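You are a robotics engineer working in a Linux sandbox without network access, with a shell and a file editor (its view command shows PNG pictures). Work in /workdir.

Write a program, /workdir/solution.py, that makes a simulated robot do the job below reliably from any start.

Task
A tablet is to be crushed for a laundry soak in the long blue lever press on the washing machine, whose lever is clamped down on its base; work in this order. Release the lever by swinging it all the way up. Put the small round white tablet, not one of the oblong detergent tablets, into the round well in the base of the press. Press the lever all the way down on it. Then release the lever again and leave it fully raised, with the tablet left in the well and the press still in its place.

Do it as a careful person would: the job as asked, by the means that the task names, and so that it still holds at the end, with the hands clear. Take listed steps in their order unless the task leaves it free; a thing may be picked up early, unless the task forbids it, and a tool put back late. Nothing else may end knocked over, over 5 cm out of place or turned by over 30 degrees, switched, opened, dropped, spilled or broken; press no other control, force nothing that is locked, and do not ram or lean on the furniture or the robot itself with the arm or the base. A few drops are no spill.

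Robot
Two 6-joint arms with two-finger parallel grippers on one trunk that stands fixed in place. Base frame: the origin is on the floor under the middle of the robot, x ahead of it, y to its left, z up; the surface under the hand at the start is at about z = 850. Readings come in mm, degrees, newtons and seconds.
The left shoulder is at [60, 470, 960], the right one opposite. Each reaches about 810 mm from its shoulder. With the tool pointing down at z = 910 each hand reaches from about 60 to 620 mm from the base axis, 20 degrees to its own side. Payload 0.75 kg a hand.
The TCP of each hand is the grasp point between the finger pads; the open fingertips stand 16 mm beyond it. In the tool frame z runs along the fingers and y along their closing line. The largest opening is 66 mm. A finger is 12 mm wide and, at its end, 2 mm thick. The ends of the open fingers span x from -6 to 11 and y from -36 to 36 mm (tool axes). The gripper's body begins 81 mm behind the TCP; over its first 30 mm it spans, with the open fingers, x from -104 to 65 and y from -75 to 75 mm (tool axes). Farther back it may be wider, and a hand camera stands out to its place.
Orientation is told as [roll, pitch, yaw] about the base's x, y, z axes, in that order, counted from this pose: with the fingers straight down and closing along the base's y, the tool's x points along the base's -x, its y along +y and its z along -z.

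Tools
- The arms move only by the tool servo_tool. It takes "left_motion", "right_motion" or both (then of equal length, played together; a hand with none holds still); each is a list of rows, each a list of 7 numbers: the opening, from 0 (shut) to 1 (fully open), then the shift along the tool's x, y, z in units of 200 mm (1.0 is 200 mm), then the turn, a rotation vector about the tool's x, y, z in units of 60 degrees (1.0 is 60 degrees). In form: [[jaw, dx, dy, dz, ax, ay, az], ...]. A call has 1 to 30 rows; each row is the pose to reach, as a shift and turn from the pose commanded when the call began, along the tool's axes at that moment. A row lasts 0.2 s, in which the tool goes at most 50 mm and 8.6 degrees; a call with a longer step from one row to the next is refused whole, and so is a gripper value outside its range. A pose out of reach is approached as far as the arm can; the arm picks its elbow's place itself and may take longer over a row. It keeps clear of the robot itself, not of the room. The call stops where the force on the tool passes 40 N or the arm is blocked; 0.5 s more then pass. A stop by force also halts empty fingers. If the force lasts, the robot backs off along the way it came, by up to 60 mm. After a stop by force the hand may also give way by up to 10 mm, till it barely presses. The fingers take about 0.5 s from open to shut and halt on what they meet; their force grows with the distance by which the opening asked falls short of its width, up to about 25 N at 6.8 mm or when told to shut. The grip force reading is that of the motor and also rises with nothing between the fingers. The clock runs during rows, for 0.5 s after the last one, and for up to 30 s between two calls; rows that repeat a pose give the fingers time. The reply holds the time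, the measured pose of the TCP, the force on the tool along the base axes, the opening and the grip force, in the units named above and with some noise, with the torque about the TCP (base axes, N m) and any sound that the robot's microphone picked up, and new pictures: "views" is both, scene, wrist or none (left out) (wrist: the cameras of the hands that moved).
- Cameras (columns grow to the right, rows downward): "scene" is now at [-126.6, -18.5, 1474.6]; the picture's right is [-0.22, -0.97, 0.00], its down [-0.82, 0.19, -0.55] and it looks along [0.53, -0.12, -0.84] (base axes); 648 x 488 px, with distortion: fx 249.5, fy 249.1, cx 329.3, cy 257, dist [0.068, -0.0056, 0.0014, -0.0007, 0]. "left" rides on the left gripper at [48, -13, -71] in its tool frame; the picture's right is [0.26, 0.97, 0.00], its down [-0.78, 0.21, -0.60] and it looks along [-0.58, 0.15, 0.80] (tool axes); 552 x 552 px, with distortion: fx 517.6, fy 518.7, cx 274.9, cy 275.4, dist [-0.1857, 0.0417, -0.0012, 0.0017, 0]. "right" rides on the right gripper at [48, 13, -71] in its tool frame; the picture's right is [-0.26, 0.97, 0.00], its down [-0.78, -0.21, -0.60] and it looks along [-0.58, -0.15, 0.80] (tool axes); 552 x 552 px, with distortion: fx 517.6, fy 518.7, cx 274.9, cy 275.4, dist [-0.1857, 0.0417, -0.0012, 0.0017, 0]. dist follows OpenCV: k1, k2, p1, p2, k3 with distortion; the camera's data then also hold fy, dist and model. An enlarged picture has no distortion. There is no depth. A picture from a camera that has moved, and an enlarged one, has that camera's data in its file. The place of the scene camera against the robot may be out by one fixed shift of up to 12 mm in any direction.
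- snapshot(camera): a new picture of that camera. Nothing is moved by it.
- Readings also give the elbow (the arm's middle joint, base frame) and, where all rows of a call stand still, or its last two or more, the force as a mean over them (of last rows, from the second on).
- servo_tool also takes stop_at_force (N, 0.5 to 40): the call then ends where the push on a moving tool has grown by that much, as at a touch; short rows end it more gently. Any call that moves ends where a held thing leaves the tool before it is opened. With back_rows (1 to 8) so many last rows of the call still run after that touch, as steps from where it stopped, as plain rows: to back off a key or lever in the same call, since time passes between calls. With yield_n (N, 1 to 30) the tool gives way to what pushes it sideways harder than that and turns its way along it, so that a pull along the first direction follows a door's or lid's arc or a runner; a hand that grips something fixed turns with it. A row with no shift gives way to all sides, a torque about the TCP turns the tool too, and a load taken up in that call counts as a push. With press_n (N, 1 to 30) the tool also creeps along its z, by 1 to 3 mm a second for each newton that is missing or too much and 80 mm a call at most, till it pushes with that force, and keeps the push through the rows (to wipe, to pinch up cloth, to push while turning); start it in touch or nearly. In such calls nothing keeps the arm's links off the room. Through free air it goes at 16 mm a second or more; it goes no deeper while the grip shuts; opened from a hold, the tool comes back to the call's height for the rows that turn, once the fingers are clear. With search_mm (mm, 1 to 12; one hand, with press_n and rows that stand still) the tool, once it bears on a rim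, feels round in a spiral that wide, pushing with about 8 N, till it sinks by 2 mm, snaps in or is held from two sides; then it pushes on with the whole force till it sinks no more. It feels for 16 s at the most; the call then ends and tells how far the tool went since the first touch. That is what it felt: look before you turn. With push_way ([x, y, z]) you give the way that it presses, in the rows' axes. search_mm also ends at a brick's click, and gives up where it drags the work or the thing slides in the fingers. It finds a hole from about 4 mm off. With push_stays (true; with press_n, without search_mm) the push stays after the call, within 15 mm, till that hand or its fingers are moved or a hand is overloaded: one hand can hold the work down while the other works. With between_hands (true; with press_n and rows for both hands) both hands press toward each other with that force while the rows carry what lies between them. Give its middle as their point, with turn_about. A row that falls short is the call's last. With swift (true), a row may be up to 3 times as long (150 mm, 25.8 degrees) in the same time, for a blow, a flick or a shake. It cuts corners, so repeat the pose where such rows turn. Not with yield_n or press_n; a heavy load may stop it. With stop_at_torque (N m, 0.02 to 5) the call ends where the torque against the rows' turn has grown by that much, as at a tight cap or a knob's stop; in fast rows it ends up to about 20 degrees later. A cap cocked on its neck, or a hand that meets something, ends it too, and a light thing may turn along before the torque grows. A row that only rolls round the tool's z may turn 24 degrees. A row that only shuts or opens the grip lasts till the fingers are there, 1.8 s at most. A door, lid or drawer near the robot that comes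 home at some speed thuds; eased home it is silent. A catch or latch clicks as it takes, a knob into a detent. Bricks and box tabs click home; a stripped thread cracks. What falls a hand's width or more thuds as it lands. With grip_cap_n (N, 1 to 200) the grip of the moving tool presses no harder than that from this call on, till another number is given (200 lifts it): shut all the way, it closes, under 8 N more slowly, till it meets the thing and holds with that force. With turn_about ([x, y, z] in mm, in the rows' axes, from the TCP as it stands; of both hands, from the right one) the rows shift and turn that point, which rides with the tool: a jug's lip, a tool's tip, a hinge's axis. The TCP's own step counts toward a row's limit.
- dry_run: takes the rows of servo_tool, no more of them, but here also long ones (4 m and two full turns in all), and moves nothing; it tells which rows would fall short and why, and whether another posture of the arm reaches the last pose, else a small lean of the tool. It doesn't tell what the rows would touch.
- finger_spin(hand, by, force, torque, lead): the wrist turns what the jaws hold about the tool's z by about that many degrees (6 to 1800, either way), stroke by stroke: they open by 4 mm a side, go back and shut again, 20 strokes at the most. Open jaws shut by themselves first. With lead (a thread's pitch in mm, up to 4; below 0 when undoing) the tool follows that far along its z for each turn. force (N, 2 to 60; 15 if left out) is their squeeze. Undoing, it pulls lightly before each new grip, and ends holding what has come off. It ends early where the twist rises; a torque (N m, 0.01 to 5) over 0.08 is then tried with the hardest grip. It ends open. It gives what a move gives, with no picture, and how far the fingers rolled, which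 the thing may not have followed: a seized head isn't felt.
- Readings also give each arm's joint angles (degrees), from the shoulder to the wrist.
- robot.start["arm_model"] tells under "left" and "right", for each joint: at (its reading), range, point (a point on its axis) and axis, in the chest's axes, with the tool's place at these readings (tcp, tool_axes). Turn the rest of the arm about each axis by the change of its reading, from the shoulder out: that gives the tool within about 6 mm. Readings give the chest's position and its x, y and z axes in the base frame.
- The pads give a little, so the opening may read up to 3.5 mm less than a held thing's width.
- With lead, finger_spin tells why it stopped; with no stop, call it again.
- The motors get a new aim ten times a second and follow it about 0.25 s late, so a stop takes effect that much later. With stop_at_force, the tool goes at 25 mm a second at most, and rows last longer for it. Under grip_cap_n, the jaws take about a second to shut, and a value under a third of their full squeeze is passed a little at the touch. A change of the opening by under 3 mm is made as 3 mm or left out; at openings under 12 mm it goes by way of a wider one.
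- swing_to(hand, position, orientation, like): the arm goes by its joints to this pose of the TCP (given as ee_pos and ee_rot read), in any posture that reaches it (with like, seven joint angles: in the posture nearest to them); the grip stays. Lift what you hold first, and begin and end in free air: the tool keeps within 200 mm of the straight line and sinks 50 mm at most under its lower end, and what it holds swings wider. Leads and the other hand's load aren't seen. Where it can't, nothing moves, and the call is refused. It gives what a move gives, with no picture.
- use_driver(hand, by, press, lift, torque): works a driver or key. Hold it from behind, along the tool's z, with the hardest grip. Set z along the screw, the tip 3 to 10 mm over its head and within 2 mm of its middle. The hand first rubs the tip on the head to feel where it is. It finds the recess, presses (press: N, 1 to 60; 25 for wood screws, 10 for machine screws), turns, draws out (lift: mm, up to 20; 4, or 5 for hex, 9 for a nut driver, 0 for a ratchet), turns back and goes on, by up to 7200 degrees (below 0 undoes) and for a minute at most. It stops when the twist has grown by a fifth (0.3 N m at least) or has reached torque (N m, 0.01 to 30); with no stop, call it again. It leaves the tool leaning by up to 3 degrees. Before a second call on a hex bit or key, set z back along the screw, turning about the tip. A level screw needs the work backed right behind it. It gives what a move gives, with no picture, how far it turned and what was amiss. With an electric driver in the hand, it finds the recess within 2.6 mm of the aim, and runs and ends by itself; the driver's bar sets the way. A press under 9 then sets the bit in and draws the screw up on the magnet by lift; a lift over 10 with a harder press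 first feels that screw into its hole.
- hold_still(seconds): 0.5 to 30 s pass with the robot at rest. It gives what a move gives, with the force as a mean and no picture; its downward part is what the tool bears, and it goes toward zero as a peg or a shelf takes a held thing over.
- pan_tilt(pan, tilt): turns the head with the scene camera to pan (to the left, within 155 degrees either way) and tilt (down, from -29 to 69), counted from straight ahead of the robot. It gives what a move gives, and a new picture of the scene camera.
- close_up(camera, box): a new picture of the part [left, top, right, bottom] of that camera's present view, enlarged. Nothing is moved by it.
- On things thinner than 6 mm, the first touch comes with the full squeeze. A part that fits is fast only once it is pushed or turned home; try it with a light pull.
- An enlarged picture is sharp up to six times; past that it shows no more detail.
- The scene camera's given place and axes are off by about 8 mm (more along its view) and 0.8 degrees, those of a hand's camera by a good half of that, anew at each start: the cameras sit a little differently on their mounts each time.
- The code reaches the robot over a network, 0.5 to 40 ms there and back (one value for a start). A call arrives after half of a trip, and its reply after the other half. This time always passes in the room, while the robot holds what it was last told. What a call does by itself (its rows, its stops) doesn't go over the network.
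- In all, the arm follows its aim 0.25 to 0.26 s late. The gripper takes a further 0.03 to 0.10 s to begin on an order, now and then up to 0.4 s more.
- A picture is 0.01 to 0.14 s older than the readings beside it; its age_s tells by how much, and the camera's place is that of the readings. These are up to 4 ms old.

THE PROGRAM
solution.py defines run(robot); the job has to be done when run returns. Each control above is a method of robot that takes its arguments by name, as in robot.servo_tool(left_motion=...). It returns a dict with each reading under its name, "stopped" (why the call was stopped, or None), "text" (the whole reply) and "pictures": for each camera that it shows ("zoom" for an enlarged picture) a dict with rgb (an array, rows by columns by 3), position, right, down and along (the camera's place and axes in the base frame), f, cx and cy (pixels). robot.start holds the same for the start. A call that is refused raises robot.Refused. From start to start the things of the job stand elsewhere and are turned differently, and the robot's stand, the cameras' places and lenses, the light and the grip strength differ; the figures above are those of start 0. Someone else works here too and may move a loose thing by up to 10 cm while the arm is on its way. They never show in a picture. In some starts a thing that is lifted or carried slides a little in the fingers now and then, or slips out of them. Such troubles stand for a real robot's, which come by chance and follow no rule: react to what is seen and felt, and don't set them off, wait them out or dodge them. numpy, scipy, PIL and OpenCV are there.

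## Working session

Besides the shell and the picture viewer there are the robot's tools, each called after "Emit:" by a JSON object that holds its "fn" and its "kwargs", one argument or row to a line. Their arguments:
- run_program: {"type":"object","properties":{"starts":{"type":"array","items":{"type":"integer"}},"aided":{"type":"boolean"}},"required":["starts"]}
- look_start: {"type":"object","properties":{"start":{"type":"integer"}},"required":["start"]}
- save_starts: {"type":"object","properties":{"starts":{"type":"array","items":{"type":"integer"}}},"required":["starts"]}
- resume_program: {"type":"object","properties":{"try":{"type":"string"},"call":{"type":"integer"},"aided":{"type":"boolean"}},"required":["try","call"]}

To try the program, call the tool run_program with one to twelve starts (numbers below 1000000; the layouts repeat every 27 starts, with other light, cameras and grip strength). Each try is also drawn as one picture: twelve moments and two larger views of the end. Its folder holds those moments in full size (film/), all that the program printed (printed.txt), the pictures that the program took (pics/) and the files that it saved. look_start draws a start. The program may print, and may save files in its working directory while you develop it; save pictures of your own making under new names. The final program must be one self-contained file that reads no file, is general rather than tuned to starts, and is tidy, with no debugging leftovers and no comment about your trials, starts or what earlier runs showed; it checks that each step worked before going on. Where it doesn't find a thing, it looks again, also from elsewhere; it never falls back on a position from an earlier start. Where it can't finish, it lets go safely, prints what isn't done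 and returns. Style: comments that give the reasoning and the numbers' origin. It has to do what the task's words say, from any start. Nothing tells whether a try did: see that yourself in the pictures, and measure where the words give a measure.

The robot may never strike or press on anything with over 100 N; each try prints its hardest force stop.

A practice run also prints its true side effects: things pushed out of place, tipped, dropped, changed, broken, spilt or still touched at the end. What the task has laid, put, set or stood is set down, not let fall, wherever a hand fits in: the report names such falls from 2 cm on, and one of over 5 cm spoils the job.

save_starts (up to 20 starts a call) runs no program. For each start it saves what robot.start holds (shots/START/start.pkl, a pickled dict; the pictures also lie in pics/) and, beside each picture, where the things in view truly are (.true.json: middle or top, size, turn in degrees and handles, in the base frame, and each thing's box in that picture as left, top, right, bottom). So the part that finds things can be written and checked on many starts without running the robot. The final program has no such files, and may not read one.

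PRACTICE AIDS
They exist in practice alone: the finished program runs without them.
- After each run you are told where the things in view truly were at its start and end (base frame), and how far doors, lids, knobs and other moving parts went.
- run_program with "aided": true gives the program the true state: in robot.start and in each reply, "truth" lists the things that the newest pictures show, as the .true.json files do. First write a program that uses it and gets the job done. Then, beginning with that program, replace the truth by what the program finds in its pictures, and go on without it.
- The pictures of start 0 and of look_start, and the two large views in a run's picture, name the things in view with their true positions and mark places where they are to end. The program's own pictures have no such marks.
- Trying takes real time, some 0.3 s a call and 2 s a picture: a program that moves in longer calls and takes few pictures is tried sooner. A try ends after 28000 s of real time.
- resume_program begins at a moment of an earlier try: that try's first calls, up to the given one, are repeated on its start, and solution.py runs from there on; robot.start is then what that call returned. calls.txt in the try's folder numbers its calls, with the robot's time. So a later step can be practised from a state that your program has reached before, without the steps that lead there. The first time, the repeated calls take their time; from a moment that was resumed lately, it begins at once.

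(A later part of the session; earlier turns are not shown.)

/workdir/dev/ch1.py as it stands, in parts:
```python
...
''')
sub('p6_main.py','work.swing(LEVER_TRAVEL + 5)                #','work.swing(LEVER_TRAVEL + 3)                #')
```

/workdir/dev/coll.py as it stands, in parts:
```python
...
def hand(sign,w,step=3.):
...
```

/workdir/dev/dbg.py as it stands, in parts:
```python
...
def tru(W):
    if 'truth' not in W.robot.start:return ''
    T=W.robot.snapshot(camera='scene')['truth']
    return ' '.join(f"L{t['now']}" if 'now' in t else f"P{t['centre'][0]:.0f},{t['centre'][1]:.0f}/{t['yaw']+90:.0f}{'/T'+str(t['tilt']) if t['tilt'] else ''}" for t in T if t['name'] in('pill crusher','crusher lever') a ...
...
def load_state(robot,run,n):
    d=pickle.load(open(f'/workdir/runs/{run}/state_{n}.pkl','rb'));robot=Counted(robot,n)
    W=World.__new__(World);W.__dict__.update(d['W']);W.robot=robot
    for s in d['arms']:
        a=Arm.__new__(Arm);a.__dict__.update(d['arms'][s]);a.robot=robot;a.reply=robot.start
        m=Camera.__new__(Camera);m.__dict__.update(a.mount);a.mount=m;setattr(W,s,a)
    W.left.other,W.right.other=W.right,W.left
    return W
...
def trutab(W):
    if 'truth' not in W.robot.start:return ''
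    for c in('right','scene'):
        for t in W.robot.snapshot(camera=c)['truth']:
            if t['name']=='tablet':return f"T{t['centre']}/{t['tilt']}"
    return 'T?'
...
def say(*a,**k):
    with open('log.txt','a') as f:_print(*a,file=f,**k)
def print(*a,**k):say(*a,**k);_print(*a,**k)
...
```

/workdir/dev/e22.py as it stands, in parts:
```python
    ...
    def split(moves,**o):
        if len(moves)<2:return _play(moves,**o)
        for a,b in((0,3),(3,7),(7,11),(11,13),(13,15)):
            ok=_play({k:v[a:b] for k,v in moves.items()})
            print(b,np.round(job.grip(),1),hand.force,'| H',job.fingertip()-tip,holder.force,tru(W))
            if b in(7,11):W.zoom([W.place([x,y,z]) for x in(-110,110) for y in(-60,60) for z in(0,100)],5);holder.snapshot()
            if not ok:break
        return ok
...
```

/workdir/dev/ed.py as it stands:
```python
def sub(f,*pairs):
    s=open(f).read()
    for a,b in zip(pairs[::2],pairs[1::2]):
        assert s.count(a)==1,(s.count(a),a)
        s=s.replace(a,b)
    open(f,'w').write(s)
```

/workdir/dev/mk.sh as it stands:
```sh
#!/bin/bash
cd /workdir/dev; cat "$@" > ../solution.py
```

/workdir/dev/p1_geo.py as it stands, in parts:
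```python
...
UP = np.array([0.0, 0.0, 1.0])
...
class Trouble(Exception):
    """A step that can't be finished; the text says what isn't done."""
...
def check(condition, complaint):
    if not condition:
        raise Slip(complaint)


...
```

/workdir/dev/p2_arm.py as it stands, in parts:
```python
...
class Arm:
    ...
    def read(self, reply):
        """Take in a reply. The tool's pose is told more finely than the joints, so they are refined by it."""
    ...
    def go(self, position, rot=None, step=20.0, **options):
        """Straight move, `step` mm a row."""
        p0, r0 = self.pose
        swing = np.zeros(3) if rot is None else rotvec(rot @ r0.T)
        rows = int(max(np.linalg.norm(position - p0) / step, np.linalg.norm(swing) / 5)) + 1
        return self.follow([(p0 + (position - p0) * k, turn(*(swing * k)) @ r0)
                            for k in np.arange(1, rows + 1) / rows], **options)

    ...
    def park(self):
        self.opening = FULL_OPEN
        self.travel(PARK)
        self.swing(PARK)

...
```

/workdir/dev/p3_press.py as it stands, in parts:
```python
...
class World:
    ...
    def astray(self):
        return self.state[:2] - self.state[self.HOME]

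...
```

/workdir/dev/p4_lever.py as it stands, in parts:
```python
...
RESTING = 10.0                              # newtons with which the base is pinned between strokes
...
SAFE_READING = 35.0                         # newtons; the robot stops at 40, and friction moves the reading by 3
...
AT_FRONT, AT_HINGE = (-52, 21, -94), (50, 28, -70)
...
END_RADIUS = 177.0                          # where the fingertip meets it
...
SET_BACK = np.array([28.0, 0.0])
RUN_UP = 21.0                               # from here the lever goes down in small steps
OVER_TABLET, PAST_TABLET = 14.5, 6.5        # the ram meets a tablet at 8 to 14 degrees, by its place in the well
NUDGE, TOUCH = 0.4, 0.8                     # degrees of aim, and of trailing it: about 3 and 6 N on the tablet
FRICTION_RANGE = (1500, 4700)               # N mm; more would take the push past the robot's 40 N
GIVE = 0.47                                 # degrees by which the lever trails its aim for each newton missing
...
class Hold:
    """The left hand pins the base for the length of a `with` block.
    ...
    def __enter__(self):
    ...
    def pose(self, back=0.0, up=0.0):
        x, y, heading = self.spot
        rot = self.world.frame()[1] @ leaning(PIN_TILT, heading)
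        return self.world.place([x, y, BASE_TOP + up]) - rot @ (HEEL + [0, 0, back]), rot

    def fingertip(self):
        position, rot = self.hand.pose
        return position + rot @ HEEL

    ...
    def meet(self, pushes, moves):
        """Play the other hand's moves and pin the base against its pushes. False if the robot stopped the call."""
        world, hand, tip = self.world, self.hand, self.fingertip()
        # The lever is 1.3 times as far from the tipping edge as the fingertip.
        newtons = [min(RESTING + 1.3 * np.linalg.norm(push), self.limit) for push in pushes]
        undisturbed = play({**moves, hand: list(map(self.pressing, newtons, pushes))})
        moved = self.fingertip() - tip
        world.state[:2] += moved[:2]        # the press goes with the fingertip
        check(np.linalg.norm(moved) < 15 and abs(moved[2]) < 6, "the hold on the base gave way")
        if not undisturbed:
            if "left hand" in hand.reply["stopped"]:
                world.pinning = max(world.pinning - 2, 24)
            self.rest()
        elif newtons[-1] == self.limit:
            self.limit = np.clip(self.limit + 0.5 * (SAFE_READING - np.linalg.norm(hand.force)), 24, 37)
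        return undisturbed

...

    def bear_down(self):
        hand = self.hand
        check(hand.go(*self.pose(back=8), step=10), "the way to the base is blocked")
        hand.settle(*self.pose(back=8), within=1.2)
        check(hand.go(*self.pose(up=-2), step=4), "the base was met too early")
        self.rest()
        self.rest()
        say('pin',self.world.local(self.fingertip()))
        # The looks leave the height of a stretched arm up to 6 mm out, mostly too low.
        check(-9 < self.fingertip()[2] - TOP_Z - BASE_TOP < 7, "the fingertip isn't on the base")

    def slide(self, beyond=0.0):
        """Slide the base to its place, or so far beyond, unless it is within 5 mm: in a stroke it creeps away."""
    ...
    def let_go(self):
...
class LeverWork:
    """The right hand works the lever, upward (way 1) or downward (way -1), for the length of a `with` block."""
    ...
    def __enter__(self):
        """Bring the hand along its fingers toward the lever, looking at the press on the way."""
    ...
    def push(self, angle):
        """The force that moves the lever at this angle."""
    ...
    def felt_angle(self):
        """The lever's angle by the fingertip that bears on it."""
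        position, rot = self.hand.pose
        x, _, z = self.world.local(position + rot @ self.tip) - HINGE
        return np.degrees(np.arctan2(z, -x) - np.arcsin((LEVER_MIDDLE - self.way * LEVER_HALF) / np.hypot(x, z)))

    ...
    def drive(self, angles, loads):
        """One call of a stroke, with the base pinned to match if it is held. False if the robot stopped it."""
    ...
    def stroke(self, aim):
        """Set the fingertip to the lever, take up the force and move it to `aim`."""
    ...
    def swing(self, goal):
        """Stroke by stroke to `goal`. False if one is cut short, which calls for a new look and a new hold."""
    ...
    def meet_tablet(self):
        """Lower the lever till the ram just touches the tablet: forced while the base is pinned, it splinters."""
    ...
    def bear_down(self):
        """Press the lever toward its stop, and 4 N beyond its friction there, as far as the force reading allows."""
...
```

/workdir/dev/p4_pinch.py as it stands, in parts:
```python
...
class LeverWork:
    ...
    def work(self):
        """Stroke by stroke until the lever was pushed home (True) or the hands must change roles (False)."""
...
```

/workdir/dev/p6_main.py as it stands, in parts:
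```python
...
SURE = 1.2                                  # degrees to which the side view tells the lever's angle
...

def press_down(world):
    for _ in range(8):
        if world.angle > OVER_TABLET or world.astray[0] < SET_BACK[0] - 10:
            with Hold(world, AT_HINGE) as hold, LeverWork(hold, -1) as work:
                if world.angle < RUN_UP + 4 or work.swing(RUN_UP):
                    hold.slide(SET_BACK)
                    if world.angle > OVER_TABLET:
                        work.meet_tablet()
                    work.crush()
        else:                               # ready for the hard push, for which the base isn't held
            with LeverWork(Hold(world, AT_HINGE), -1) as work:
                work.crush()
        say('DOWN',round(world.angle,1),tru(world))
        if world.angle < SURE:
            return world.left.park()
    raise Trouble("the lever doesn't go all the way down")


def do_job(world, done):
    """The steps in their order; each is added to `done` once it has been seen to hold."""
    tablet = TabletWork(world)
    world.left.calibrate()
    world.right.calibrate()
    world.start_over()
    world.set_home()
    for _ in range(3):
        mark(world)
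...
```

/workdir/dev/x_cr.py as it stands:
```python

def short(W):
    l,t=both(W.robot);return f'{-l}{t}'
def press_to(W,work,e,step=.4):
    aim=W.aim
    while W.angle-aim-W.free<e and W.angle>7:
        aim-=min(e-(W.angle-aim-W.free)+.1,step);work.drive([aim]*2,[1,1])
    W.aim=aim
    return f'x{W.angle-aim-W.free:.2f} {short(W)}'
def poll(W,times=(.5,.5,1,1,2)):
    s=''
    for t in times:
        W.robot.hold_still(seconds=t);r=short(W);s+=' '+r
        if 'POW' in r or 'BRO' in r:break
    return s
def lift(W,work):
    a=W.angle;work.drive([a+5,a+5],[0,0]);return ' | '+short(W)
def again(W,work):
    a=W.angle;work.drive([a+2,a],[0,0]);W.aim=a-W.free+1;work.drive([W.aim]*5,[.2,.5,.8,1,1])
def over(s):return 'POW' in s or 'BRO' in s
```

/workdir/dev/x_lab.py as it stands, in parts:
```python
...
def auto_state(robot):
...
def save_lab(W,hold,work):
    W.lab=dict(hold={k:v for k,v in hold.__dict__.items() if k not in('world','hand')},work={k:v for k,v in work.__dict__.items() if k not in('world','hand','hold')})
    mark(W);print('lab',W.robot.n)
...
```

```bash
cd /workdir/runs; awk '/^seat/{p=1} p' 160_start31/log.txt | cut -c1-125 | head -75
```

```text
seat 0.67 [30.5  2.  19. ] T[420.0, 3.0, 869.0]/0 L-100.0 P390,1/0
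[155] pin [50.7 27.2 13.2]
>72.0 felt 70.97 f3957 F37,31 L-72.1 P391,-2/-2 
>38.0 felt 37.54 f3724 F27,32 L-37.6 P390,-1/-2 
>21.0 felt 22.62 f3619 F22,32 L-21.7 P390,-1/-2 
drag [33.3  1.7] [31.8  2.  -0.1] L-21.0 P421,1/-2
>23.6 felt 21.32 f3985 F19,37 L-20.6 P421,1/-2 
>22.6 felt 21.32 f3985 F20,34 L-20.5 P421,1/-2 
>21.6 felt 21.33 f3985 F24,36 L-20.5 P421,1/-2 
>20.6 felt 20.20 f3985 F22,34 L-19.4 P421,1/-2 
>19.6 felt 19.30 f3985 F21,36 L-18.4 P421,1/-2 
>18.6 felt 18.21 f3985 F23,34 L-17.3 P421,1/-2 
>17.6 felt 17.04 f3985 F21,33 L-16.0 P421,1/-2 
>16.6 felt 16.13 f3985 F23,36 L-15.0 P421,1/-2 
>15.6 felt 15.10 f3985 F22,33 L-14.0 P421,1/-2 
>14.6 felt 13.88 f3985 F21,35 L-12.7 P421,1/-2 
>14.2 felt 13.91 f3985 F21,37 L-12.7 P421,1/-2 
>13.8 felt 13.36 f3985 F22,33 L-12.1 P421,1/-2 
>13.4 felt 12.96 f3985 F21,36 L-11.7 P421,1/-2 
>13.0 felt 12.84 f3985 F24,36 L-11.6 P421,1/-2 
>12.6 felt 12.43 f3985 F23,34 L-11.2 P421,1/-2 
>12.2 felt 12.02 f3985 F25,37 L-10.7 P421,1/-2 
>11.8 felt 11.78 f3985 F22,31 L-10.4 P421,1/-2 
>11.4 felt 11.70 f3985 F25,38 L-10.4 P421,1/-2 
touch -0.55 3985 L-10.4 P421,1/-2 T[451.0, 2.0, 869.0]/2
>11.7 felt 11.48 f3985 F24,14 L-10.1 P420,2/-2 
>10.0 felt 10.32 f3985 F26,14 L-8.9 P420,2/-2 
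>8.6 felt 9.23 f3985 F27,13 L-7.7 P420,2/-2 
>7.2 felt 8.45 f3985 F27,12 L-6.9 P420,2/-2 
>5.7 felt 7.78 f3985 F28,12 L-6.2 P420,2/-2 
>4.3 felt 7.38 f3985 F30,12 L-5.7 P420,2/-2 
>2.9 felt 7.23 f3985 F32,11 L-5.5 P420,4/-3 
>1.4 felt 7.07 f3985 F34,11 L-5.2 P421,4/-3 
stopped in row 3 (right hand): the force on the tool passed its limit at 54
>0.0 felt 10.53 f3985 F5,3 L-8.7 P421,7/-3 heard: crash
bore 10.5 L-8.7 P421,7/-3 T[-10723.0, 58796.0, -59997.0]/5
  off L-9.4 P420,3/-1 T[-10723.0, 58796.0, -59997.0]/5
>14.5 felt 10.49 f3985 F24,1 L-9.2 P419,3/-1 
>9.0 felt 10.08 f3985 F31,0 L-8.6 P419,3/-1 
>7.5 felt 10.02 f3985 F34,1 L-8.5 P419,3/-1 
>6.0 felt 10.02 f3985 F39,1 L-8.5 P419,3/-1 
bore 10.0 L-8.5 P419,3/-1 T[-10723.0, 58796.0, -59997.0]/5
side view 9.4 [23.5  2.1] 0.1 L-9.4 P414,2/-1
DOWN 9.4 L-9.4 P414,2/-1
>9.3 felt 9.91 f3985 F31,1 L-8.7 P414,13/-6 
>8.5 felt 9.58 f3985 F33,1 L-8.4 P414,13/-6 
>7.1 felt 9.61 f3985 F35,1 L-8.3 P414,13/-6 
bore 9.6 L-8.3 P414,13/-6 T[-10723.0, 58796.0, -59997.0]/5
  off L-9.2 P412,10/-4 T[-10723.0, 58796.0, -59997.0]/5
>13.6 felt 9.88 f3985 F22,1 L-8.8 P412,10/-4 
>8.5 felt 9.55 f3985 F33,0 L-8.4 P412,11/-5 
>7.1 felt 9.59 f3985 F36,1 L-8.3 P412,12/-5 
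bore 9.6 L-8.3 P412,12/-5 T[-10723.0, 58796.0, -59997.0]/5
side view 9.2 [18.2 11.6] -4.1 L-9.2 P410,12/-5
DOWN 9.2 L-9.2 P410,12/-5
>9.2 felt 9.88 f3985 F35,1 L-8.6 P408,20/-9 
>8.5 felt 9.66 f3985 F33,1 L-8.3 P408,20/-9 
>7.1 felt 9.50 f3985 F36,1 L-8.2 P409,21/-9 
bore 9.5 L-8.2 P409,21/-9 T[-10723.0, 58796.0, -59997.0]/5
  off L-9.1 P408,19/-8 T[-10723.0, 58796.0, -59997.0]/5
>13.5 felt 9.90 f3985 F24,1 L-8.7 P408,19/-8 
>8.5 felt 9.61 f3985 F33,1 L-8.3 P408,19/-9 
>7.1 felt 9.51 f3985 F36,0 L-8.2 P408,20/-9 
bore 9.5 L-8.2 P408,20/-9 T[-10723.0, 58796.0, -59997.0]/5
side view 9.2 [15.6 20.2] -8.1 L-9.1 P407,20/-9
DOWN 9.2 L-9.1 P407,20/-9
pin [51.6 24.3 12.3]
drag [-15.3 -19.5] [-12.5 -19.3   0.1] L-9.2 P395,1/-14
drag [24.4 -0.6] [24.7 -4.9 -0.3] L-9.2 P420,-5/-15
>9.2 felt 10.44 f3985 F31,10 L-8.6 P430,1/-18 
>9.0 felt 10.34 f3985 F33,9 L-8.5 P430,1/-18 
>7.5 felt 9.91 f3985 F35,10 L-8.1 P430,1/-18 
>6.0 felt 9.93 f3985 F38,9 L-8.1 P430,2/-19 
bore 9.9 L-8.1 P430,2/-19 T[-10723.0, 58796.0, -59997.0]/5
  off L-9.1 P429,1/-18 T[-10723.0, 58796.0, -59997.0]/5
```

```bash
cd /workdir/runs; awk '/^seat/{p=1} p' 160_start35/log.txt | grep -v "^   slid" | cut -c1-125 | head -70; for s in 51 53 38 40; do echo == $s; grep -E "^(touch|bore|  off|drag|DOWN|.*force)" 160_start$s/log.txt | cut -c1-110; done
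```

```text
seat 0.54 [31.5  1.5 19. ] T[520.0, 5.0, 869.0]/0 L-99.9 P488,4/-1
[150] pin [51.1 28.3 12.3]
>72.0 felt 71.78 f2998 F21,33 L-72.4 P488,3/-2 
>38.0 felt 37.65 f2948 F18,31 L-37.8 P487,3/-2 
>21.0 felt 22.37 f2869 F18,34 L-22.0 P487,3/-2 
drag [33.9  0.5] [33.3  0.7 -0. ] L-20.7 P520,4/-3
>23.4 felt 20.62 f3178 F15,38 L-20.2 P520,4/-3 
>22.4 felt 20.49 f3178 F17,32 L-20.1 P519,4/-3 
>21.4 felt 20.42 f3178 F16,34 L-20.0 P519,4/-3 
>20.4 felt 19.64 f3178 F21,37 L-19.2 P519,4/-3 
>19.4 felt 18.51 f3178 F17,33 L-18.0 P519,4/-3 
stopped in row 2 (left hand): the force on the tool passed its limit at 40 
>18.4 felt 18.18 f3178 F1,12 L-17.8 P517,3/-3 
the stroke was stopped; looking again
side view 17.5 [26.7  1.4] -1.8 L-17.4 P517,4/-2
pin [49.6 29.7 12.1]
drag [-26.5  -1.4] [-27.3  -1.3   0.1] L-16.1 P490,2/-1
drag [30.9 -0.5] [29.6 -0.5 -0.3] L-14.9 P519,2/-2
>16.7 felt 15.67 f3178 F17,31 L-14.5 P519,2/-2 
>15.7 felt 15.15 f3178 F17,31 L-14.0 P519,2/-2 
>14.7 felt 14.72 f3178 F19,36 L-13.6 P519,2/-2 
>13.7 felt 13.20 f3178 F20,35 L-12.2 P519,2/-2 
>13.3 felt 13.15 f3178 F21,34 L-12.1 P519,2/-2 
>12.9 felt 12.58 f3178 F17,35 L-11.6 P519,2/-2 
>12.5 felt 12.10 f3178 F19,35 L-11.1 P519,2/-2 
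>12.1 felt 12.03 f3178 F20,35 L-11.1 P519,2/-2 
>11.7 felt 11.91 f3178 F25,35 L-10.9 P519,2/-2 
>11.3 felt 11.86 f3178 F26,35 L-10.9 P519,2/-2 
touch -0.52 3178 L-10.9 P519,2/-2 T[551.0, 2.0, 869.0]/2
>11.9 felt 11.78 f3178 F21,20 L-10.8 P518,4/-1 
>10.3 felt 10.67 f3178 F24,20 L-9.7 P518,4/-1 
>8.8 felt 9.72 f3178 F23,18 L-8.7 P518,4/-1 
>7.4 felt 8.99 f3178 F24,17 L-8.0 P518,4/-1 
>5.9 felt 8.34 f3178 F25,16 L-7.3 P518,4/-1 
>4.4 felt 7.58 f3178 F26,15 L-6.7 P518,5/-1 
>2.9 felt 6.87 f3178 F29,14 L-5.9 P518,5/-2 
>1.5 felt 6.61 f3178 F28,14 L-5.6 P518,6/-2 
>0.0 felt 6.37 f3178 F30,13 L-5.5 P519,6/-2 
>0.0 felt 6.39 f3178 F32,13 L-5.4 P519,7/-2 
>0.0 felt 6.36 f3178 F32,14 L-5.4 P519,7/-2 
bore 6.4 L-5.4 P519,7/-2 T[541.0, 8.0, 867.0]/5
  off L-8.4 P516,4/-1 T[-24666.0, 40740.0, -99997.0]/2
>10.4 felt 8.99 f3178 F21,8 L-8.0 P516,4/-1 
>7.5 felt 6.52 f3178 F19,8 L-5.5 P516,4/-1 
>6.0 felt 5.01 f3178 F19,9 L-4.0 P516,4/-1 
>4.5 felt 3.63 f3178 F21,8 L-2.5 P516,4/-1 
>3.0 felt 1.96 f3178 F21,8 L-0.9 P516,4/-1 
>1.5 felt 1.05 f3178 F19,8 L0.0 P516,4/-1 
>0.0 felt 1.00 f3178 F24,7 L0.0 P517,5/-1 
>0.0 felt 1.05 f3178 F24,6 L0.0 P517,5/-1 
>0.0 felt 1.03 f3178 F27,6 L0.0 P517,5/-1 
bore 1.0 L0.0 P517,5/-1 T[-24666.0, 40740.0, -99997.0]/2
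side view -0.0 [26.3  2. ] -0.3 L0.0 P516,4/-1
DOWN -0.0 L0.0 P516,4/-1
[335] pin [-50.9  20.9  12.5]
drag [-26.7  -1.9] [-27.1  -1.5   0.3] L0.0 P491,2/1
>6.2 felt 5.42 f3178 F23,28 L-5.9 P491,2/1/T1 
>12.6 felt 13.45 f3361 F21,31 L-13.2 P491,2/1 
>18.9 felt 19.44 f3167 F23,34 L-19.3 P491,2/1 
>25.3 felt 25.33 f3055 F24,33 L-25.2 P490,2/1 
>31.6 felt 31.15 f3047 F19,34 L-31.1 P490,2/1 
>38.0 felt 37.06 f3158 F22,33 L-37.8 P490,2/1 
>43.0 felt 42.47 f3370 F22,32 L-43.6 P490,2/1 
>49.0 felt 48.39 f3499 F20,33 L-49.6 P490,2/1 
>55.0 felt 54.52 f3641 F23,35 L-56.0 P490,2/1 
pin [-47.7 -19.7  11.9]
>60.4 felt 59.80 f3749 F21,37 L-61.7 P492,1/2 
>66.3 felt 66.53 f3882 F21,35 L-68.7 P492,1/2 
>72.1 felt 71.81 f3821 F22,38 L-74.2 P492,1/2 
stopped in row 2 (left hand): the force on the tool passed its limit at 40 
== 51
stopped in row 2 (left hand): the force on the tool passed its limit at 40 
drag [-2.3  6.9] [-1.9  6.8 -0.2] L-98.5 P384,-2/0
stopped in row 4 (right hand): the force on the tool passed its limit at 40
drag [-11.7   4.9] [-12.    5.    0.1] L-100.0 P383,-1/1
drag [33.7  2.6] [32.3  0.6 -0.2] L-20.8 P411,0/-2
touch -0.24 4055 L-10.1 P411,0/-2 T[441.0, -2.0, 869.0]/5
bore 1.7 L0.0 P411,0/-2 T[-24700.0, 40800.0, -99997.0]/0
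  off L0.0 P408,-2/-1 T[-24700.0, 40800.0, -99997.0]/0
bore 1.6 L0.0 P409,0/-2 T[-24700.0, 40800.0, -99997.0]/0
DOWN -0.1 L0.0 P408,-1/-1
drag [-25.3   1.2] [-25.9   2.5   0.1] L0.0 P384,0/0
drag [-8.1 -1.7] [-10.2  -0.4   0.2] L-100.0 P382,1/1
== 53
stopped in row 2 (right hand): the force on the tool passed its limit at 40
drag [-11.7   9.6] [-11.6   9.    0.2] L-100.0 P441,50/5
stopped in row 9 (right hand): the force on the tool passed its limit at 40
DOWN 72.6 L-72.5 P440,51/3
drag [30.1  1.5] [30.6  0.1 -0.3] L-22.1 P474,47/1
touch -0.4 4700 L-10.1 P473,47/1 T[504.0, 48.0, 869.0]/5
bore 0.0 L0.0 P472,50/2 T[-24700.0, 40800.0, -99997.0]/1
  off L0.0 P472,51/2 T[-24700.0, 40800.0, -99997.0]/1
bore 0.0 L0.0 P475,54/1 T[-24700.0, 40800.0, -99997.0]/1
DOWN -0.0 L0.0 P475,54/1
drag [-33.  -3.] [-34.3  -2.9   0.3] L0.0 P442,51/2
stopped in row 2 (right hand): the force on the tool passed its limit at 40
drag [-8.3 -2.2] [-8.4 -3.5 -0. ] L-66.7 P441,51/3
stopped in row 2 (left hand): the force on the tool passed its limit at 41 
drag [-15.7   4.3] [-17.    3.6   0.4] L-100.0 P440,50/6
== 38
drag [-12.7  -1.9] [-14.7  -0.8  -0. ] L-100.0 P383,1/-1
drag [ 7.  -0.7] [ 6.7 -0.8 -0.2] L-100.0 P391,-3/-2
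drag [26.9  2.1] [27.2  1.7  0.2] L-20.4 P416,0/-3
touch -0.41 1814 L-11.0 P416,1/-3 T[449.0, 0.0, 869.0]/3
bore 7.0 L-5.3 P415,4/-3 T[434.0, 8.0, 867.0]/5
  off L-8.0 P412,3/-2 T[-24700.0, 40800.0, -99997.0]/4
bore 1.7 L0.0 P412,4/-3 T[-24700.0, 40800.0, -99997.0]/4
DOWN -0.0 L0.0 P412,4/-3
drag [-26.   -3.6] [-27.5  -2.6  -0.1] L0.0 P387,-1/0
drag [-17.    0.3] [-18.7   1.2  -0.1] L-100.0 P384,0/0
== 40
drag [-7.  -6.2] [-6.6 -5.2 -0.3] L-100.0 P450,1/1
drag [34.8 -0.4] [34.3 -0.6  0. ] L-19.8 P483,0/-1
touch -0.75 1695 L-10.2 P487,3/0 T[517.0, 3.0, 869.0]/3
bore 6.8 L-5.8 P486,6/-1 T[507.0, 9.0, 868.0]/5
  off L-8.3 P481,4/0 T[-24650.0, 40800.0, -99997.0]/4
bore 1.1 L0.0 P481,5/0 T[-24650.0, 40800.0, -99997.0]/4
DOWN 0.0 L0.0 P481,5/0
drag [-28.4  -4.7] [-29.3  -3.2  -0. ] L0.0 P453,0/2
drag [-12.4  -8. ] [-14.2  -7.9  -0.2] L-100.0 P450,0/6
```

```bash
cd /workdir/dev; cat h55.py | head -40; echo ------; cat x_lab.py | head -40; echo -----; cat e93.py; grep -o "^\[[0-9]*\]" ../runs/160_start{31,38,40,35}/log.txt | tr '\n' ' '
```

```text
def tabs(robot):
    for c in ('right','left','scene'):
        o=robot.snapshot(camera=c)
        s=[(t['centre'],t['tilt']) for t in o['truth'] if t['name']=='tablet']
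        if s:return s[0],[(t['centre'][:2],t['yaw']+90) if 'yaw' in t else t['now'] for t in o['truth'] if t['name'] in('pill crusher','crusher lever') and 'centre' in t]
    return None,None
def watch(robot,tag,secs):
    for s in secs:
        t=robot.hold_still(seconds=s)['time'];r=tabs(robot)
        if r[0] and r[0][0][2]<0:print(tag,t,'GONE',r[1]);return True
    print(tag,t,r)
def mv(robot,side,d,n,jaw):
    R=from_rpy(robot.hold_still(seconds=.5)[side+'_ee_rot'])
    return robot.servo_tool(**{side+'_motion':[[jaw,*(np.array(d)*k/n@R/200),0,0,0] for k in range(1,n+1)]})
------

import glob,os,re
def auto_state(robot):
    t=robot.start['time'];best=(9,)
    for f in glob.glob('/workdir/runs/*/state_*.pkl'):
        run=f.split('/')[-2];n=int(re.findall(r'state_(\d+)',f)[0])
        if int(run[:3])<92:continue
        try:L=[l.split() for l in open(f'/workdir/runs/{run}/calls.txt')]
        except OSError:continue
        for l in L:
            if l and l[0]==str(n):
                d=abs(float(l[1])-t)
                if d<.3:
                    q=pickle.load(open(f,'rb'))['arms']['right']['q']
                    d+=np.abs(q-np.array(robot.start['right_joint angles'])[Arm.JOINTS]).max()
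                    if d<best[0]:best=(d,run,n)
    return best[1],best[2]
def save_lab(W,hold,work):
    W.lab=dict(hold={k:v for k,v in hold.__dict__.items() if k not in('world','hand')},work={k:v for k,v in work.__dict__.items() if k not in('world','hand','hold')})
    mark(W);print('lab',W.robot.n)
def restore(robot):
    W=load_state(robot,*auto_state(robot))
    hold=Hold(W,AT_HINGE);hold.__dict__.update(W.lab['hold'])
    work=LeverWork(hold,-1);work.__dict__.update(W.lab['work'])
    return W,hold,work
def prepare(robot,W=None,stop=11.5):
    W=W or load_state(robot,*auto_state(robot))
    hold=Hold(W,AT_HINGE).__enter__();work=LeverWork(hold,-1).__enter__()
    work.swing(21)
    aim=W.angle+1;work.stroke(aim);tr=[]
    while lev(W.robot)<-stop:
        aim-=1;work.drive([aim]*2,[1,1]);tr.append(W.angle-aim)
    W.free=np.median(tr[-5:]);W.aim=aim
    print(f'f{W.friction:.0f} free {W.free:.2f}')
    save_lab(W,hold,work);return W,hold,work
def both(robot):
    T=robot.snapshot(camera='scene')['truth']
    for c in('right','left'):
        if not any(t['name']=='tablet' for t in T):T=T+robot.snapshot(camera=c)['truth']
    l=[t['now'] for t in T if t['name']=='crusher lever'][0]
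-----

def run(robot):
    W,hold,work=restore(robot)
    again(W,work);aim=W.aim
    while aim>-8:
        aim-=1.5;ok=work.drive([aim]*2,[1,1])
        print(f'{aim:.1f} x{W.angle-aim-W.free:.1f} F{np.linalg.norm(W.right.force):.0f}',short(W),tru(W).split()[1],heard(W.right),end='; ')
        if not ok:break
    work.drive([W.angle]*2,[.4,0]);a=14;work.drive([a,a],[0,0]);print('|',poll(W,(1,2)))
    W.angle=10;again(W,work);work.press_home();print(tru(W));work.leave()
../runs/160_start31/log.txt:[14] ../runs/160_start31/log.txt:[115] ../runs/160_start31/log.txt:[155] ../runs/160_start38/log.txt:[14] ../runs/160_start38/log.txt:[109] ../runs/160_start38/log.txt:[148] ../runs/160_start38/log.txt:[288] ../runs/160_start38/log.txt:[386] ../runs/160_start40/log.txt:[14] ../runs/160_start40/log.txt:[113] ../runs/160_start40/log.txt:[147] ../runs/160_start40/log.txt:[294] ../runs/160_start40/log.txt:[398] ../runs/160_start35/log.txt:[14] ../runs/160_start35/log.txt:[112] ../runs/160_start35/log.txt:[150] ../runs/160_start35/log.txt:[335] ../runs/160_start35/log.txt:[467] 
```

```bash
cd /workdir/dev; cat > e94.py <<'P'

def rounds(W,hold,work):
    hold.let_go()
    print('letgo',trutab(W),tru(W))
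    for extra in (0.5,1.0,1.6,2.3,3.2,4.5):
        aim=W.angle;work.stroke(aim);free=W.angle-aim;s=''
        while aim>0:
            aim-=.6;work.drive([aim]*2,[1,1]);s+=f' {tru(W).split()[0][2:]}x{W.angle-aim-free:.1f}'
            if W.angle-aim-free>extra:break
        on=trutab(W)
        work.drive([W.angle],[.4]);work.hand.go(work.hand.pose[0]+20*UP,step=10);W.robot.hold_still(seconds=3)
        W.angle=min(W.angle+3,13)
        t=trutab(W);print(extra,f'free{free:.1f}',s,on,'->',t,tru(W))
        if '9997' in t:break
def run(robot):
    W=load_state(robot,*auto_state(robot));W.tablet_met=False
    hold=Hold(W,AT_HINGE).__enter__();work=LeverWork(hold,-1).__enter__()
    work.swing(RUN_UP);hold.slide(SET_BACK);work.meet_tablet()
    W.lab=None;save_lab(W,hold,work)
    rounds(W,hold,work)
P
./mk.sh p1_geo.py p2_arm.py p3_press.py p4_lever.py p5_tablet.py dbg.py h55.py x_pulse.py x_lab.py x_cr.py e94.py
```

```text
(no output)
```

Emit:
{"fn": "resume_program", "kwargs": {
  "try": "160_start31",
  "call": 155,
  "aided": true
}}

```text
start 31: the program ran to its end; ended at 268 s after 114 calls; force stops 0; side effects: none; picture: runs/161_start31/film.png
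truly, at the start (base frame, mm): crusher lever middle [388.0, 0.0, 885.0], turned to 0.0 degrees (shut -100.0, open 0.0); tablet middle [381.0, -120.0, 879.0], turned 90.0 degrees; pill crusher top [421.0, 0.0, 863.0], turned -90.0 degrees; gall soap bar middle [381.0, -120.0, 863.0], turned 90.0 degrees; button middle [401.0, 100.0, 852.0], turned 90.0 degrees; pill crusher middle [391.0, 0.0, 872.0], turned -90.0 degrees; washing machine program dial middle [299.0, -65.0, 776.0], turned to -0.0 degrees (shut 0.0, open 315.0); dosing cup middle [551.0, 140.0, 880.0], turned 90.0 degrees; bottle cap middle [651.0, 20.0, 1063.0], turned -90.0 degrees; washing machine soap drawer middle [390.0, 116.0, 770.0], slid to 0.0 (shut 0.0, open 200.0); sponge middle [500.0, -280.0, 866.0]; washing machine power button middle [307.0, -220.0, 760.0], slid to -0.0 (shut 0.0, open 2.0); tumble dryer start button middle [287.0, 305.0, 760.0], slid to -0.0 (shut 0.0, open 2.0); laundry liquid bottle middle [651.0, 20.0, 959.0], turned -90.0 degrees
truly, at the end (base frame, mm): crusher lever middle [417.0, 2.0, 894.0], turned to -5.9 degrees (shut -100.0, open 0.0); tablet middle [-24716.0, 40790.0, -99997.0], turned 95.0 degrees; pill crusher top [449.0, 0.0, 863.0], turned -93.0 degrees; pill crusher middle [419.0, 2.0, 872.0], turned -93.0 degrees; gall soap bar middle [383.0, -116.0, 863.0], turned 90.0 degrees; button middle [401.0, 100.0, 852.0], turned 90.0 degrees; washing machine program dial middle [299.0, -65.0, 776.0], turned to -0.0 degrees (shut 0.0, open 315.0); dosing cup middle [551.0, 140.0, 880.0], turned 90.0 degrees; washing machine soap drawer middle [390.0, 116.0, 770.0], slid to 0.0 (shut 0.0, open 200.0); cleaning cloth middle [468.0, 402.0, 853.0], its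 own corners [[579.0, 288.0, 854.0], [584.0, 505.0, 853.0], [364.0, 512.0, 854.0], [359.0, 294.0, 853.0]], 100% lying open; washing machine power button middle [307.0, -220.0, 760.0], slid to -0.0 (shut 0.0, open 2.0); laundry liquid bottle middle [651.0, 20.0, 959.0], turned -90.0 degrees; bottle cap middle [651.0, 20.0, 1063.0], turned -90.0 degrees; tumble dryer start button middle [287.0, 305.0, 760.0], slid to -0.0 (shut 0.0, open 2.0); sponge middle [500.0, -280.0, 866.0]; tumble dryer power button middle [287.0, 410.0, 760.0], slid to -0.0 (shut 0.0, open 2.0)
truly, parts that move: crusher lever turns from -100 (shut) to 0 (open) degrees: 0 at the start, -100 to 0 on the way, -5.9 at the end; washing machine program dial turns from 0 (shut) to 315 (open) degrees: -0 at the start, -0 to -0 on the way, -0 at the end; washing machine soap drawer slides from 0 (shut) to 200 (open) mm: 0 at the start, 0 to 0 on the way, 0 at the end; washing machine power button slides from 0 (shut) to 2 (open) mm: -0 at the start, -0 to -0 on the way, -0 at the end; tumble dryer start button slides from 0 (shut) to 2 (open) mm: -0 at the start, -0 to -0 on the way, -0 at the end; tumble dryer power button slides from 0 (shut) to 2 (open) mm: -0 at the start, -0 to -0 on the way, -0 at the end; spray bottle trigger turns from 0 (shut) to 20 (open) degrees: -0 at the start, -0 to -0 on the way, -0 at the end; washing machine start button slides from 0 (shut) to 2 (open) mm: -0 at the start, -0 to -0 on the way, -0 at the end
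lab 231
letgo T[-24716.0, 40790.0, -99997.0]/1 L-10.4 P420,2/-3
0.5 free-0.3  9.4x0.2 8.7x0.3 8.2x0.3 7.5x0.2 7.0x0.3 6.3x0.3 5.9x0.5 T[-24716.0, 40790.0, -99997.0]/1 -> T[-24716.0, 40790.0, -99997.0]/1 L-5.9 P419,2/-3
```

Emit:
{"fn": "resume_program", "kwargs": {
  "try": "160_start38",
  "call": 148,
  "aided": true
}}

```text
start 38: the program ran to its end; ended at 250 s after 101 calls; force stops 0; side effects: none; picture: runs/162_start38/film.png
truly, at the start (base frame, mm): crusher lever middle [382.0, 0.0, 885.0], turned to 0.0 degrees (shut -100.0, open 0.0); tablet middle [375.0, -120.0, 879.0], turned 90.0 degrees; pill crusher top [415.0, 0.0, 863.0], turned -90.0 degrees; gall soap bar middle [375.0, -120.0, 863.0], turned 90.0 degrees; button middle [395.0, 100.0, 852.0], turned 90.0 degrees; pill crusher middle [385.0, 0.0, 872.0], turned -90.0 degrees; washing machine program dial middle [299.0, -65.0, 776.0], turned to -0.0 degrees (shut 0.0, open 315.0); bottle cap middle [645.0, 20.0, 1063.0], turned -90.0 degrees; dosing cup middle [545.0, 140.0, 880.0], turned 90.0 degrees; washing machine soap drawer middle [390.0, 116.0, 770.0], slid to 0.0 (shut 0.0, open 200.0); sponge middle [500.0, -280.0, 866.0]; washing machine power button middle [307.0, -220.0, 760.0], slid to -0.0 (shut 0.0, open 2.0); laundry liquid bottle middle [645.0, 20.0, 959.0], turned -90.0 degrees; tumble dryer start button middle [287.0, 305.0, 760.0], slid to -0.0 (shut 0.0, open 2.0); washing machine start button middle [307.0, -325.0, 760.0], slid to -0.0 (shut 0.0, open 2.0)
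truly, at the end (base frame, mm): crusher lever middle [409.0, 2.0, 901.0], turned to -11.1 degrees (shut -100.0, open 0.0); tablet middle [-24700.0, 40800.0, -99997.0], turned 93.0 degrees; pill crusher top [441.0, 1.0, 863.0], turned -92.0 degrees; pill crusher middle [411.0, 2.0, 872.0], turned -92.0 degrees; gall soap bar middle [376.0, -117.0, 863.0], turned 90.0 degrees; button middle [395.0, 100.0, 852.0], turned 90.0 degrees; dosing cup middle [545.0, 140.0, 880.0], turned 90.0 degrees; washing machine program dial middle [299.0, -65.0, 776.0], turned to -0.0 degrees (shut 0.0, open 315.0); washing machine soap drawer middle [390.0, 116.0, 770.0], slid to 0.0 (shut 0.0, open 200.0); cleaning cloth middle [468.0, 402.0, 853.0], its own corners [[579.0, 288.0, 854.0], [584.0, 505.0, 853.0], [364.0, 512.0, 854.0], [359.0, 294.0, 853.0]], 100% lying open; laundry liquid bottle middle [645.0, 20.0, 959.0], turned -90.0 degrees; bottle cap middle [645.0, 20.0, 1063.0], turned -90.0 degrees; washing machine power button middle [307.0, -220.0, 760.0], slid to -0.0 (shut 0.0, open 2.0); tumble dryer start button middle [287.0, 305.0, 760.0], slid to -0.0 (shut 0.0, open 2.0); sponge middle [500.0, -280.0, 866.0]; tumble dryer power button middle [287.0, 410.0, 760.0], slid to -0.0 (shut 0.0, open 2.0)
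truly, parts that move: crusher lever turns from -100 (shut) to 0 (open) degrees: 0 at the start, -100 to 0 on the way, -11.1 at the end; washing machine program dial turns from 0 (shut) to 315 (open) degrees: -0 at the start, -0 to -0 on the way, -0 at the end; washing machine soap drawer slides from 0 (shut) to 200 (open) mm: 0 at the start, 0 to 0 on the way, 0 at the end; washing machine power button slides from 0 (shut) to 2 (open) mm: -0 at the start, -0 to -0 on the way, -0 at the end; tumble dryer start button slides from 0 (shut) to 2 (open) mm: -0 at the start, -0 to -0 on the way, -0 at the end; washing machine start button slides from 0 (shut) to 2 (open) mm: -0 at the start, -0 to -0 on the way, -0 at the end; tumble dryer power button slides from 0 (shut) to 2 (open) mm: -0 at the start, -0 to -0 on the way, -0 at the end; spray bottle trigger turns from 0 (shut) to 20 (open) degrees: -0 at the start, -0 to -0 on the way, -0 at the end
lab 224
letgo T[444.0, 1.0, 869.0]/1 L-11.2 P412,2/-2
0.5 free-0.2  10.4x0.2 9.9x0.4 9.7x0.8 T[444.0, 1.0, 869.0]/8 -> T[-24700.0, 40800.0, -99997.0]/5 L-11.1 P411,2/-2
```

```bash
cd /workdir/dev; python - <<'P'
from ed import sub
s=open('p4_lever.py').read()
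i=s.index('    def bear_down(self):\n        """Press the lever toward')
s=s[:i]+'''    def bear_down(self, trail):
        """Press on till the lever trails its aim by so many degrees. True if that is at its stop."""
        world = self.world
        aim, undisturbed = world.angle, self.stroke(world.angle)
        while undisturbed and self.felt_angle() - aim < trail and np.linalg.norm(self.hand.force) < SAFE_READING:
            aim -= 1
            check(aim > -9, "the finger isn't on the lever")
            more = max(-aim, 0) / GIVE      # the wrist can't aim below the stop, so newtons stand in for that
            undisturbed = self.drive([max(aim, 0)] * 2, [1 + more * END_RADIUS / world.friction] * 2)
        say('bore',round(world.angle,1),tru(world),trutab(world))
        self.drive([world.angle], [0.4])
        check(self.hand.go(self.hand.pose[0] + 20 * UP, step=10), "the way from the lever is blocked")
        return world.angle < FELT_DOWN

    def crush(self):
        """Press with the base let go: so flat a lever neither tips the press nor squeezes it away.

        The tablet gives way only as the load comes off, and then the next push goes all the way down.
        """
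        world = self.world
        self.hold.let_go()
        for trail in CRUSHING:
            if self.bear_down(trail):
                return
            world.tablet_met = True
            world.robot.hold_still(seconds=3)
            world.angle = min(world.angle + 3, OVER_TABLET)     # it may have sprung back
            say('  off',tru(world),trutab(world))
'''
open('p4_lever.py','w').write(s)
sub('p4_lever.py',
'''FRICTION_RANGE =''','''CRUSHING = (1.6, 1.6, 2.4, 3.2, 4.0)        # trails of the pushes, 7 N a degree on the tablet; from 45 N on it splinters
FELT_DOWN = 3.2                             # the fingertip tells the angle to 2 degrees, and a tablet stops it at 6 or more
FRICTION_RANGE =''',
'''        # The lever is 1.3 times as far from the tipping edge as the fingertip.
        newtons = [min(RESTING + 1.3 * np.linalg.norm(push), self.limit) for push in pushes]''',
'''        # The lever is 1.3 times as far from the tipping edge as the fingertip; a downward push helps to hold the base.
        newtons = [min(RESTING + 1.3 * np.linalg.norm(push) + 0.6 * min(push[2], 0), self.limit) for push in pushes]''')
s=open('p6_main.py').read()
i=s.index('def press_down');j=s.index('def do_job')
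s=s[:i]+'''def lower(world):
    """Bring the lever down onto the tablet, with the press set back from the machine's edge, and crush."""
    for _ in range(5):
        with Hold(world, AT_HINGE) as hold, LeverWork(hold, -1) as work:
            if world.angle < RUN_UP + 4 or work.swing(RUN_UP):
                hold.slide(SET_BACK)
                if world.angle > OVER_TABLET:
                    work.meet_tablet()
                return work.crush()
    raise Trouble("the lever doesn't come down")


def press_down(world):
    for _ in range(3):
        if world.angle > OVER_TABLET or world.astray[0] < SET_BACK[0] - 10:
            lower(world)
        else:                               # all is ready for the pushes, for which the base isn't held
            with LeverWork(Hold(world, AT_HINGE), -1) as work:
                work.crush()
        say('DOWN',round(world.angle,1),tru(world))
        if world.angle < SURE:
            return world.left.park()
    raise Trouble("the lever doesn't go all the way down")


'''+s[j:]
open('p6_main.py','w').write(s)
P
./mk.sh p1_geo.py p2_arm.py p3_press.py p4_lever.py p5_tablet.py p6_main.py dbg.py; python -c "import ast;ast.parse(open('/workdir/solution.py').read())"
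```

```text
(no output)
```

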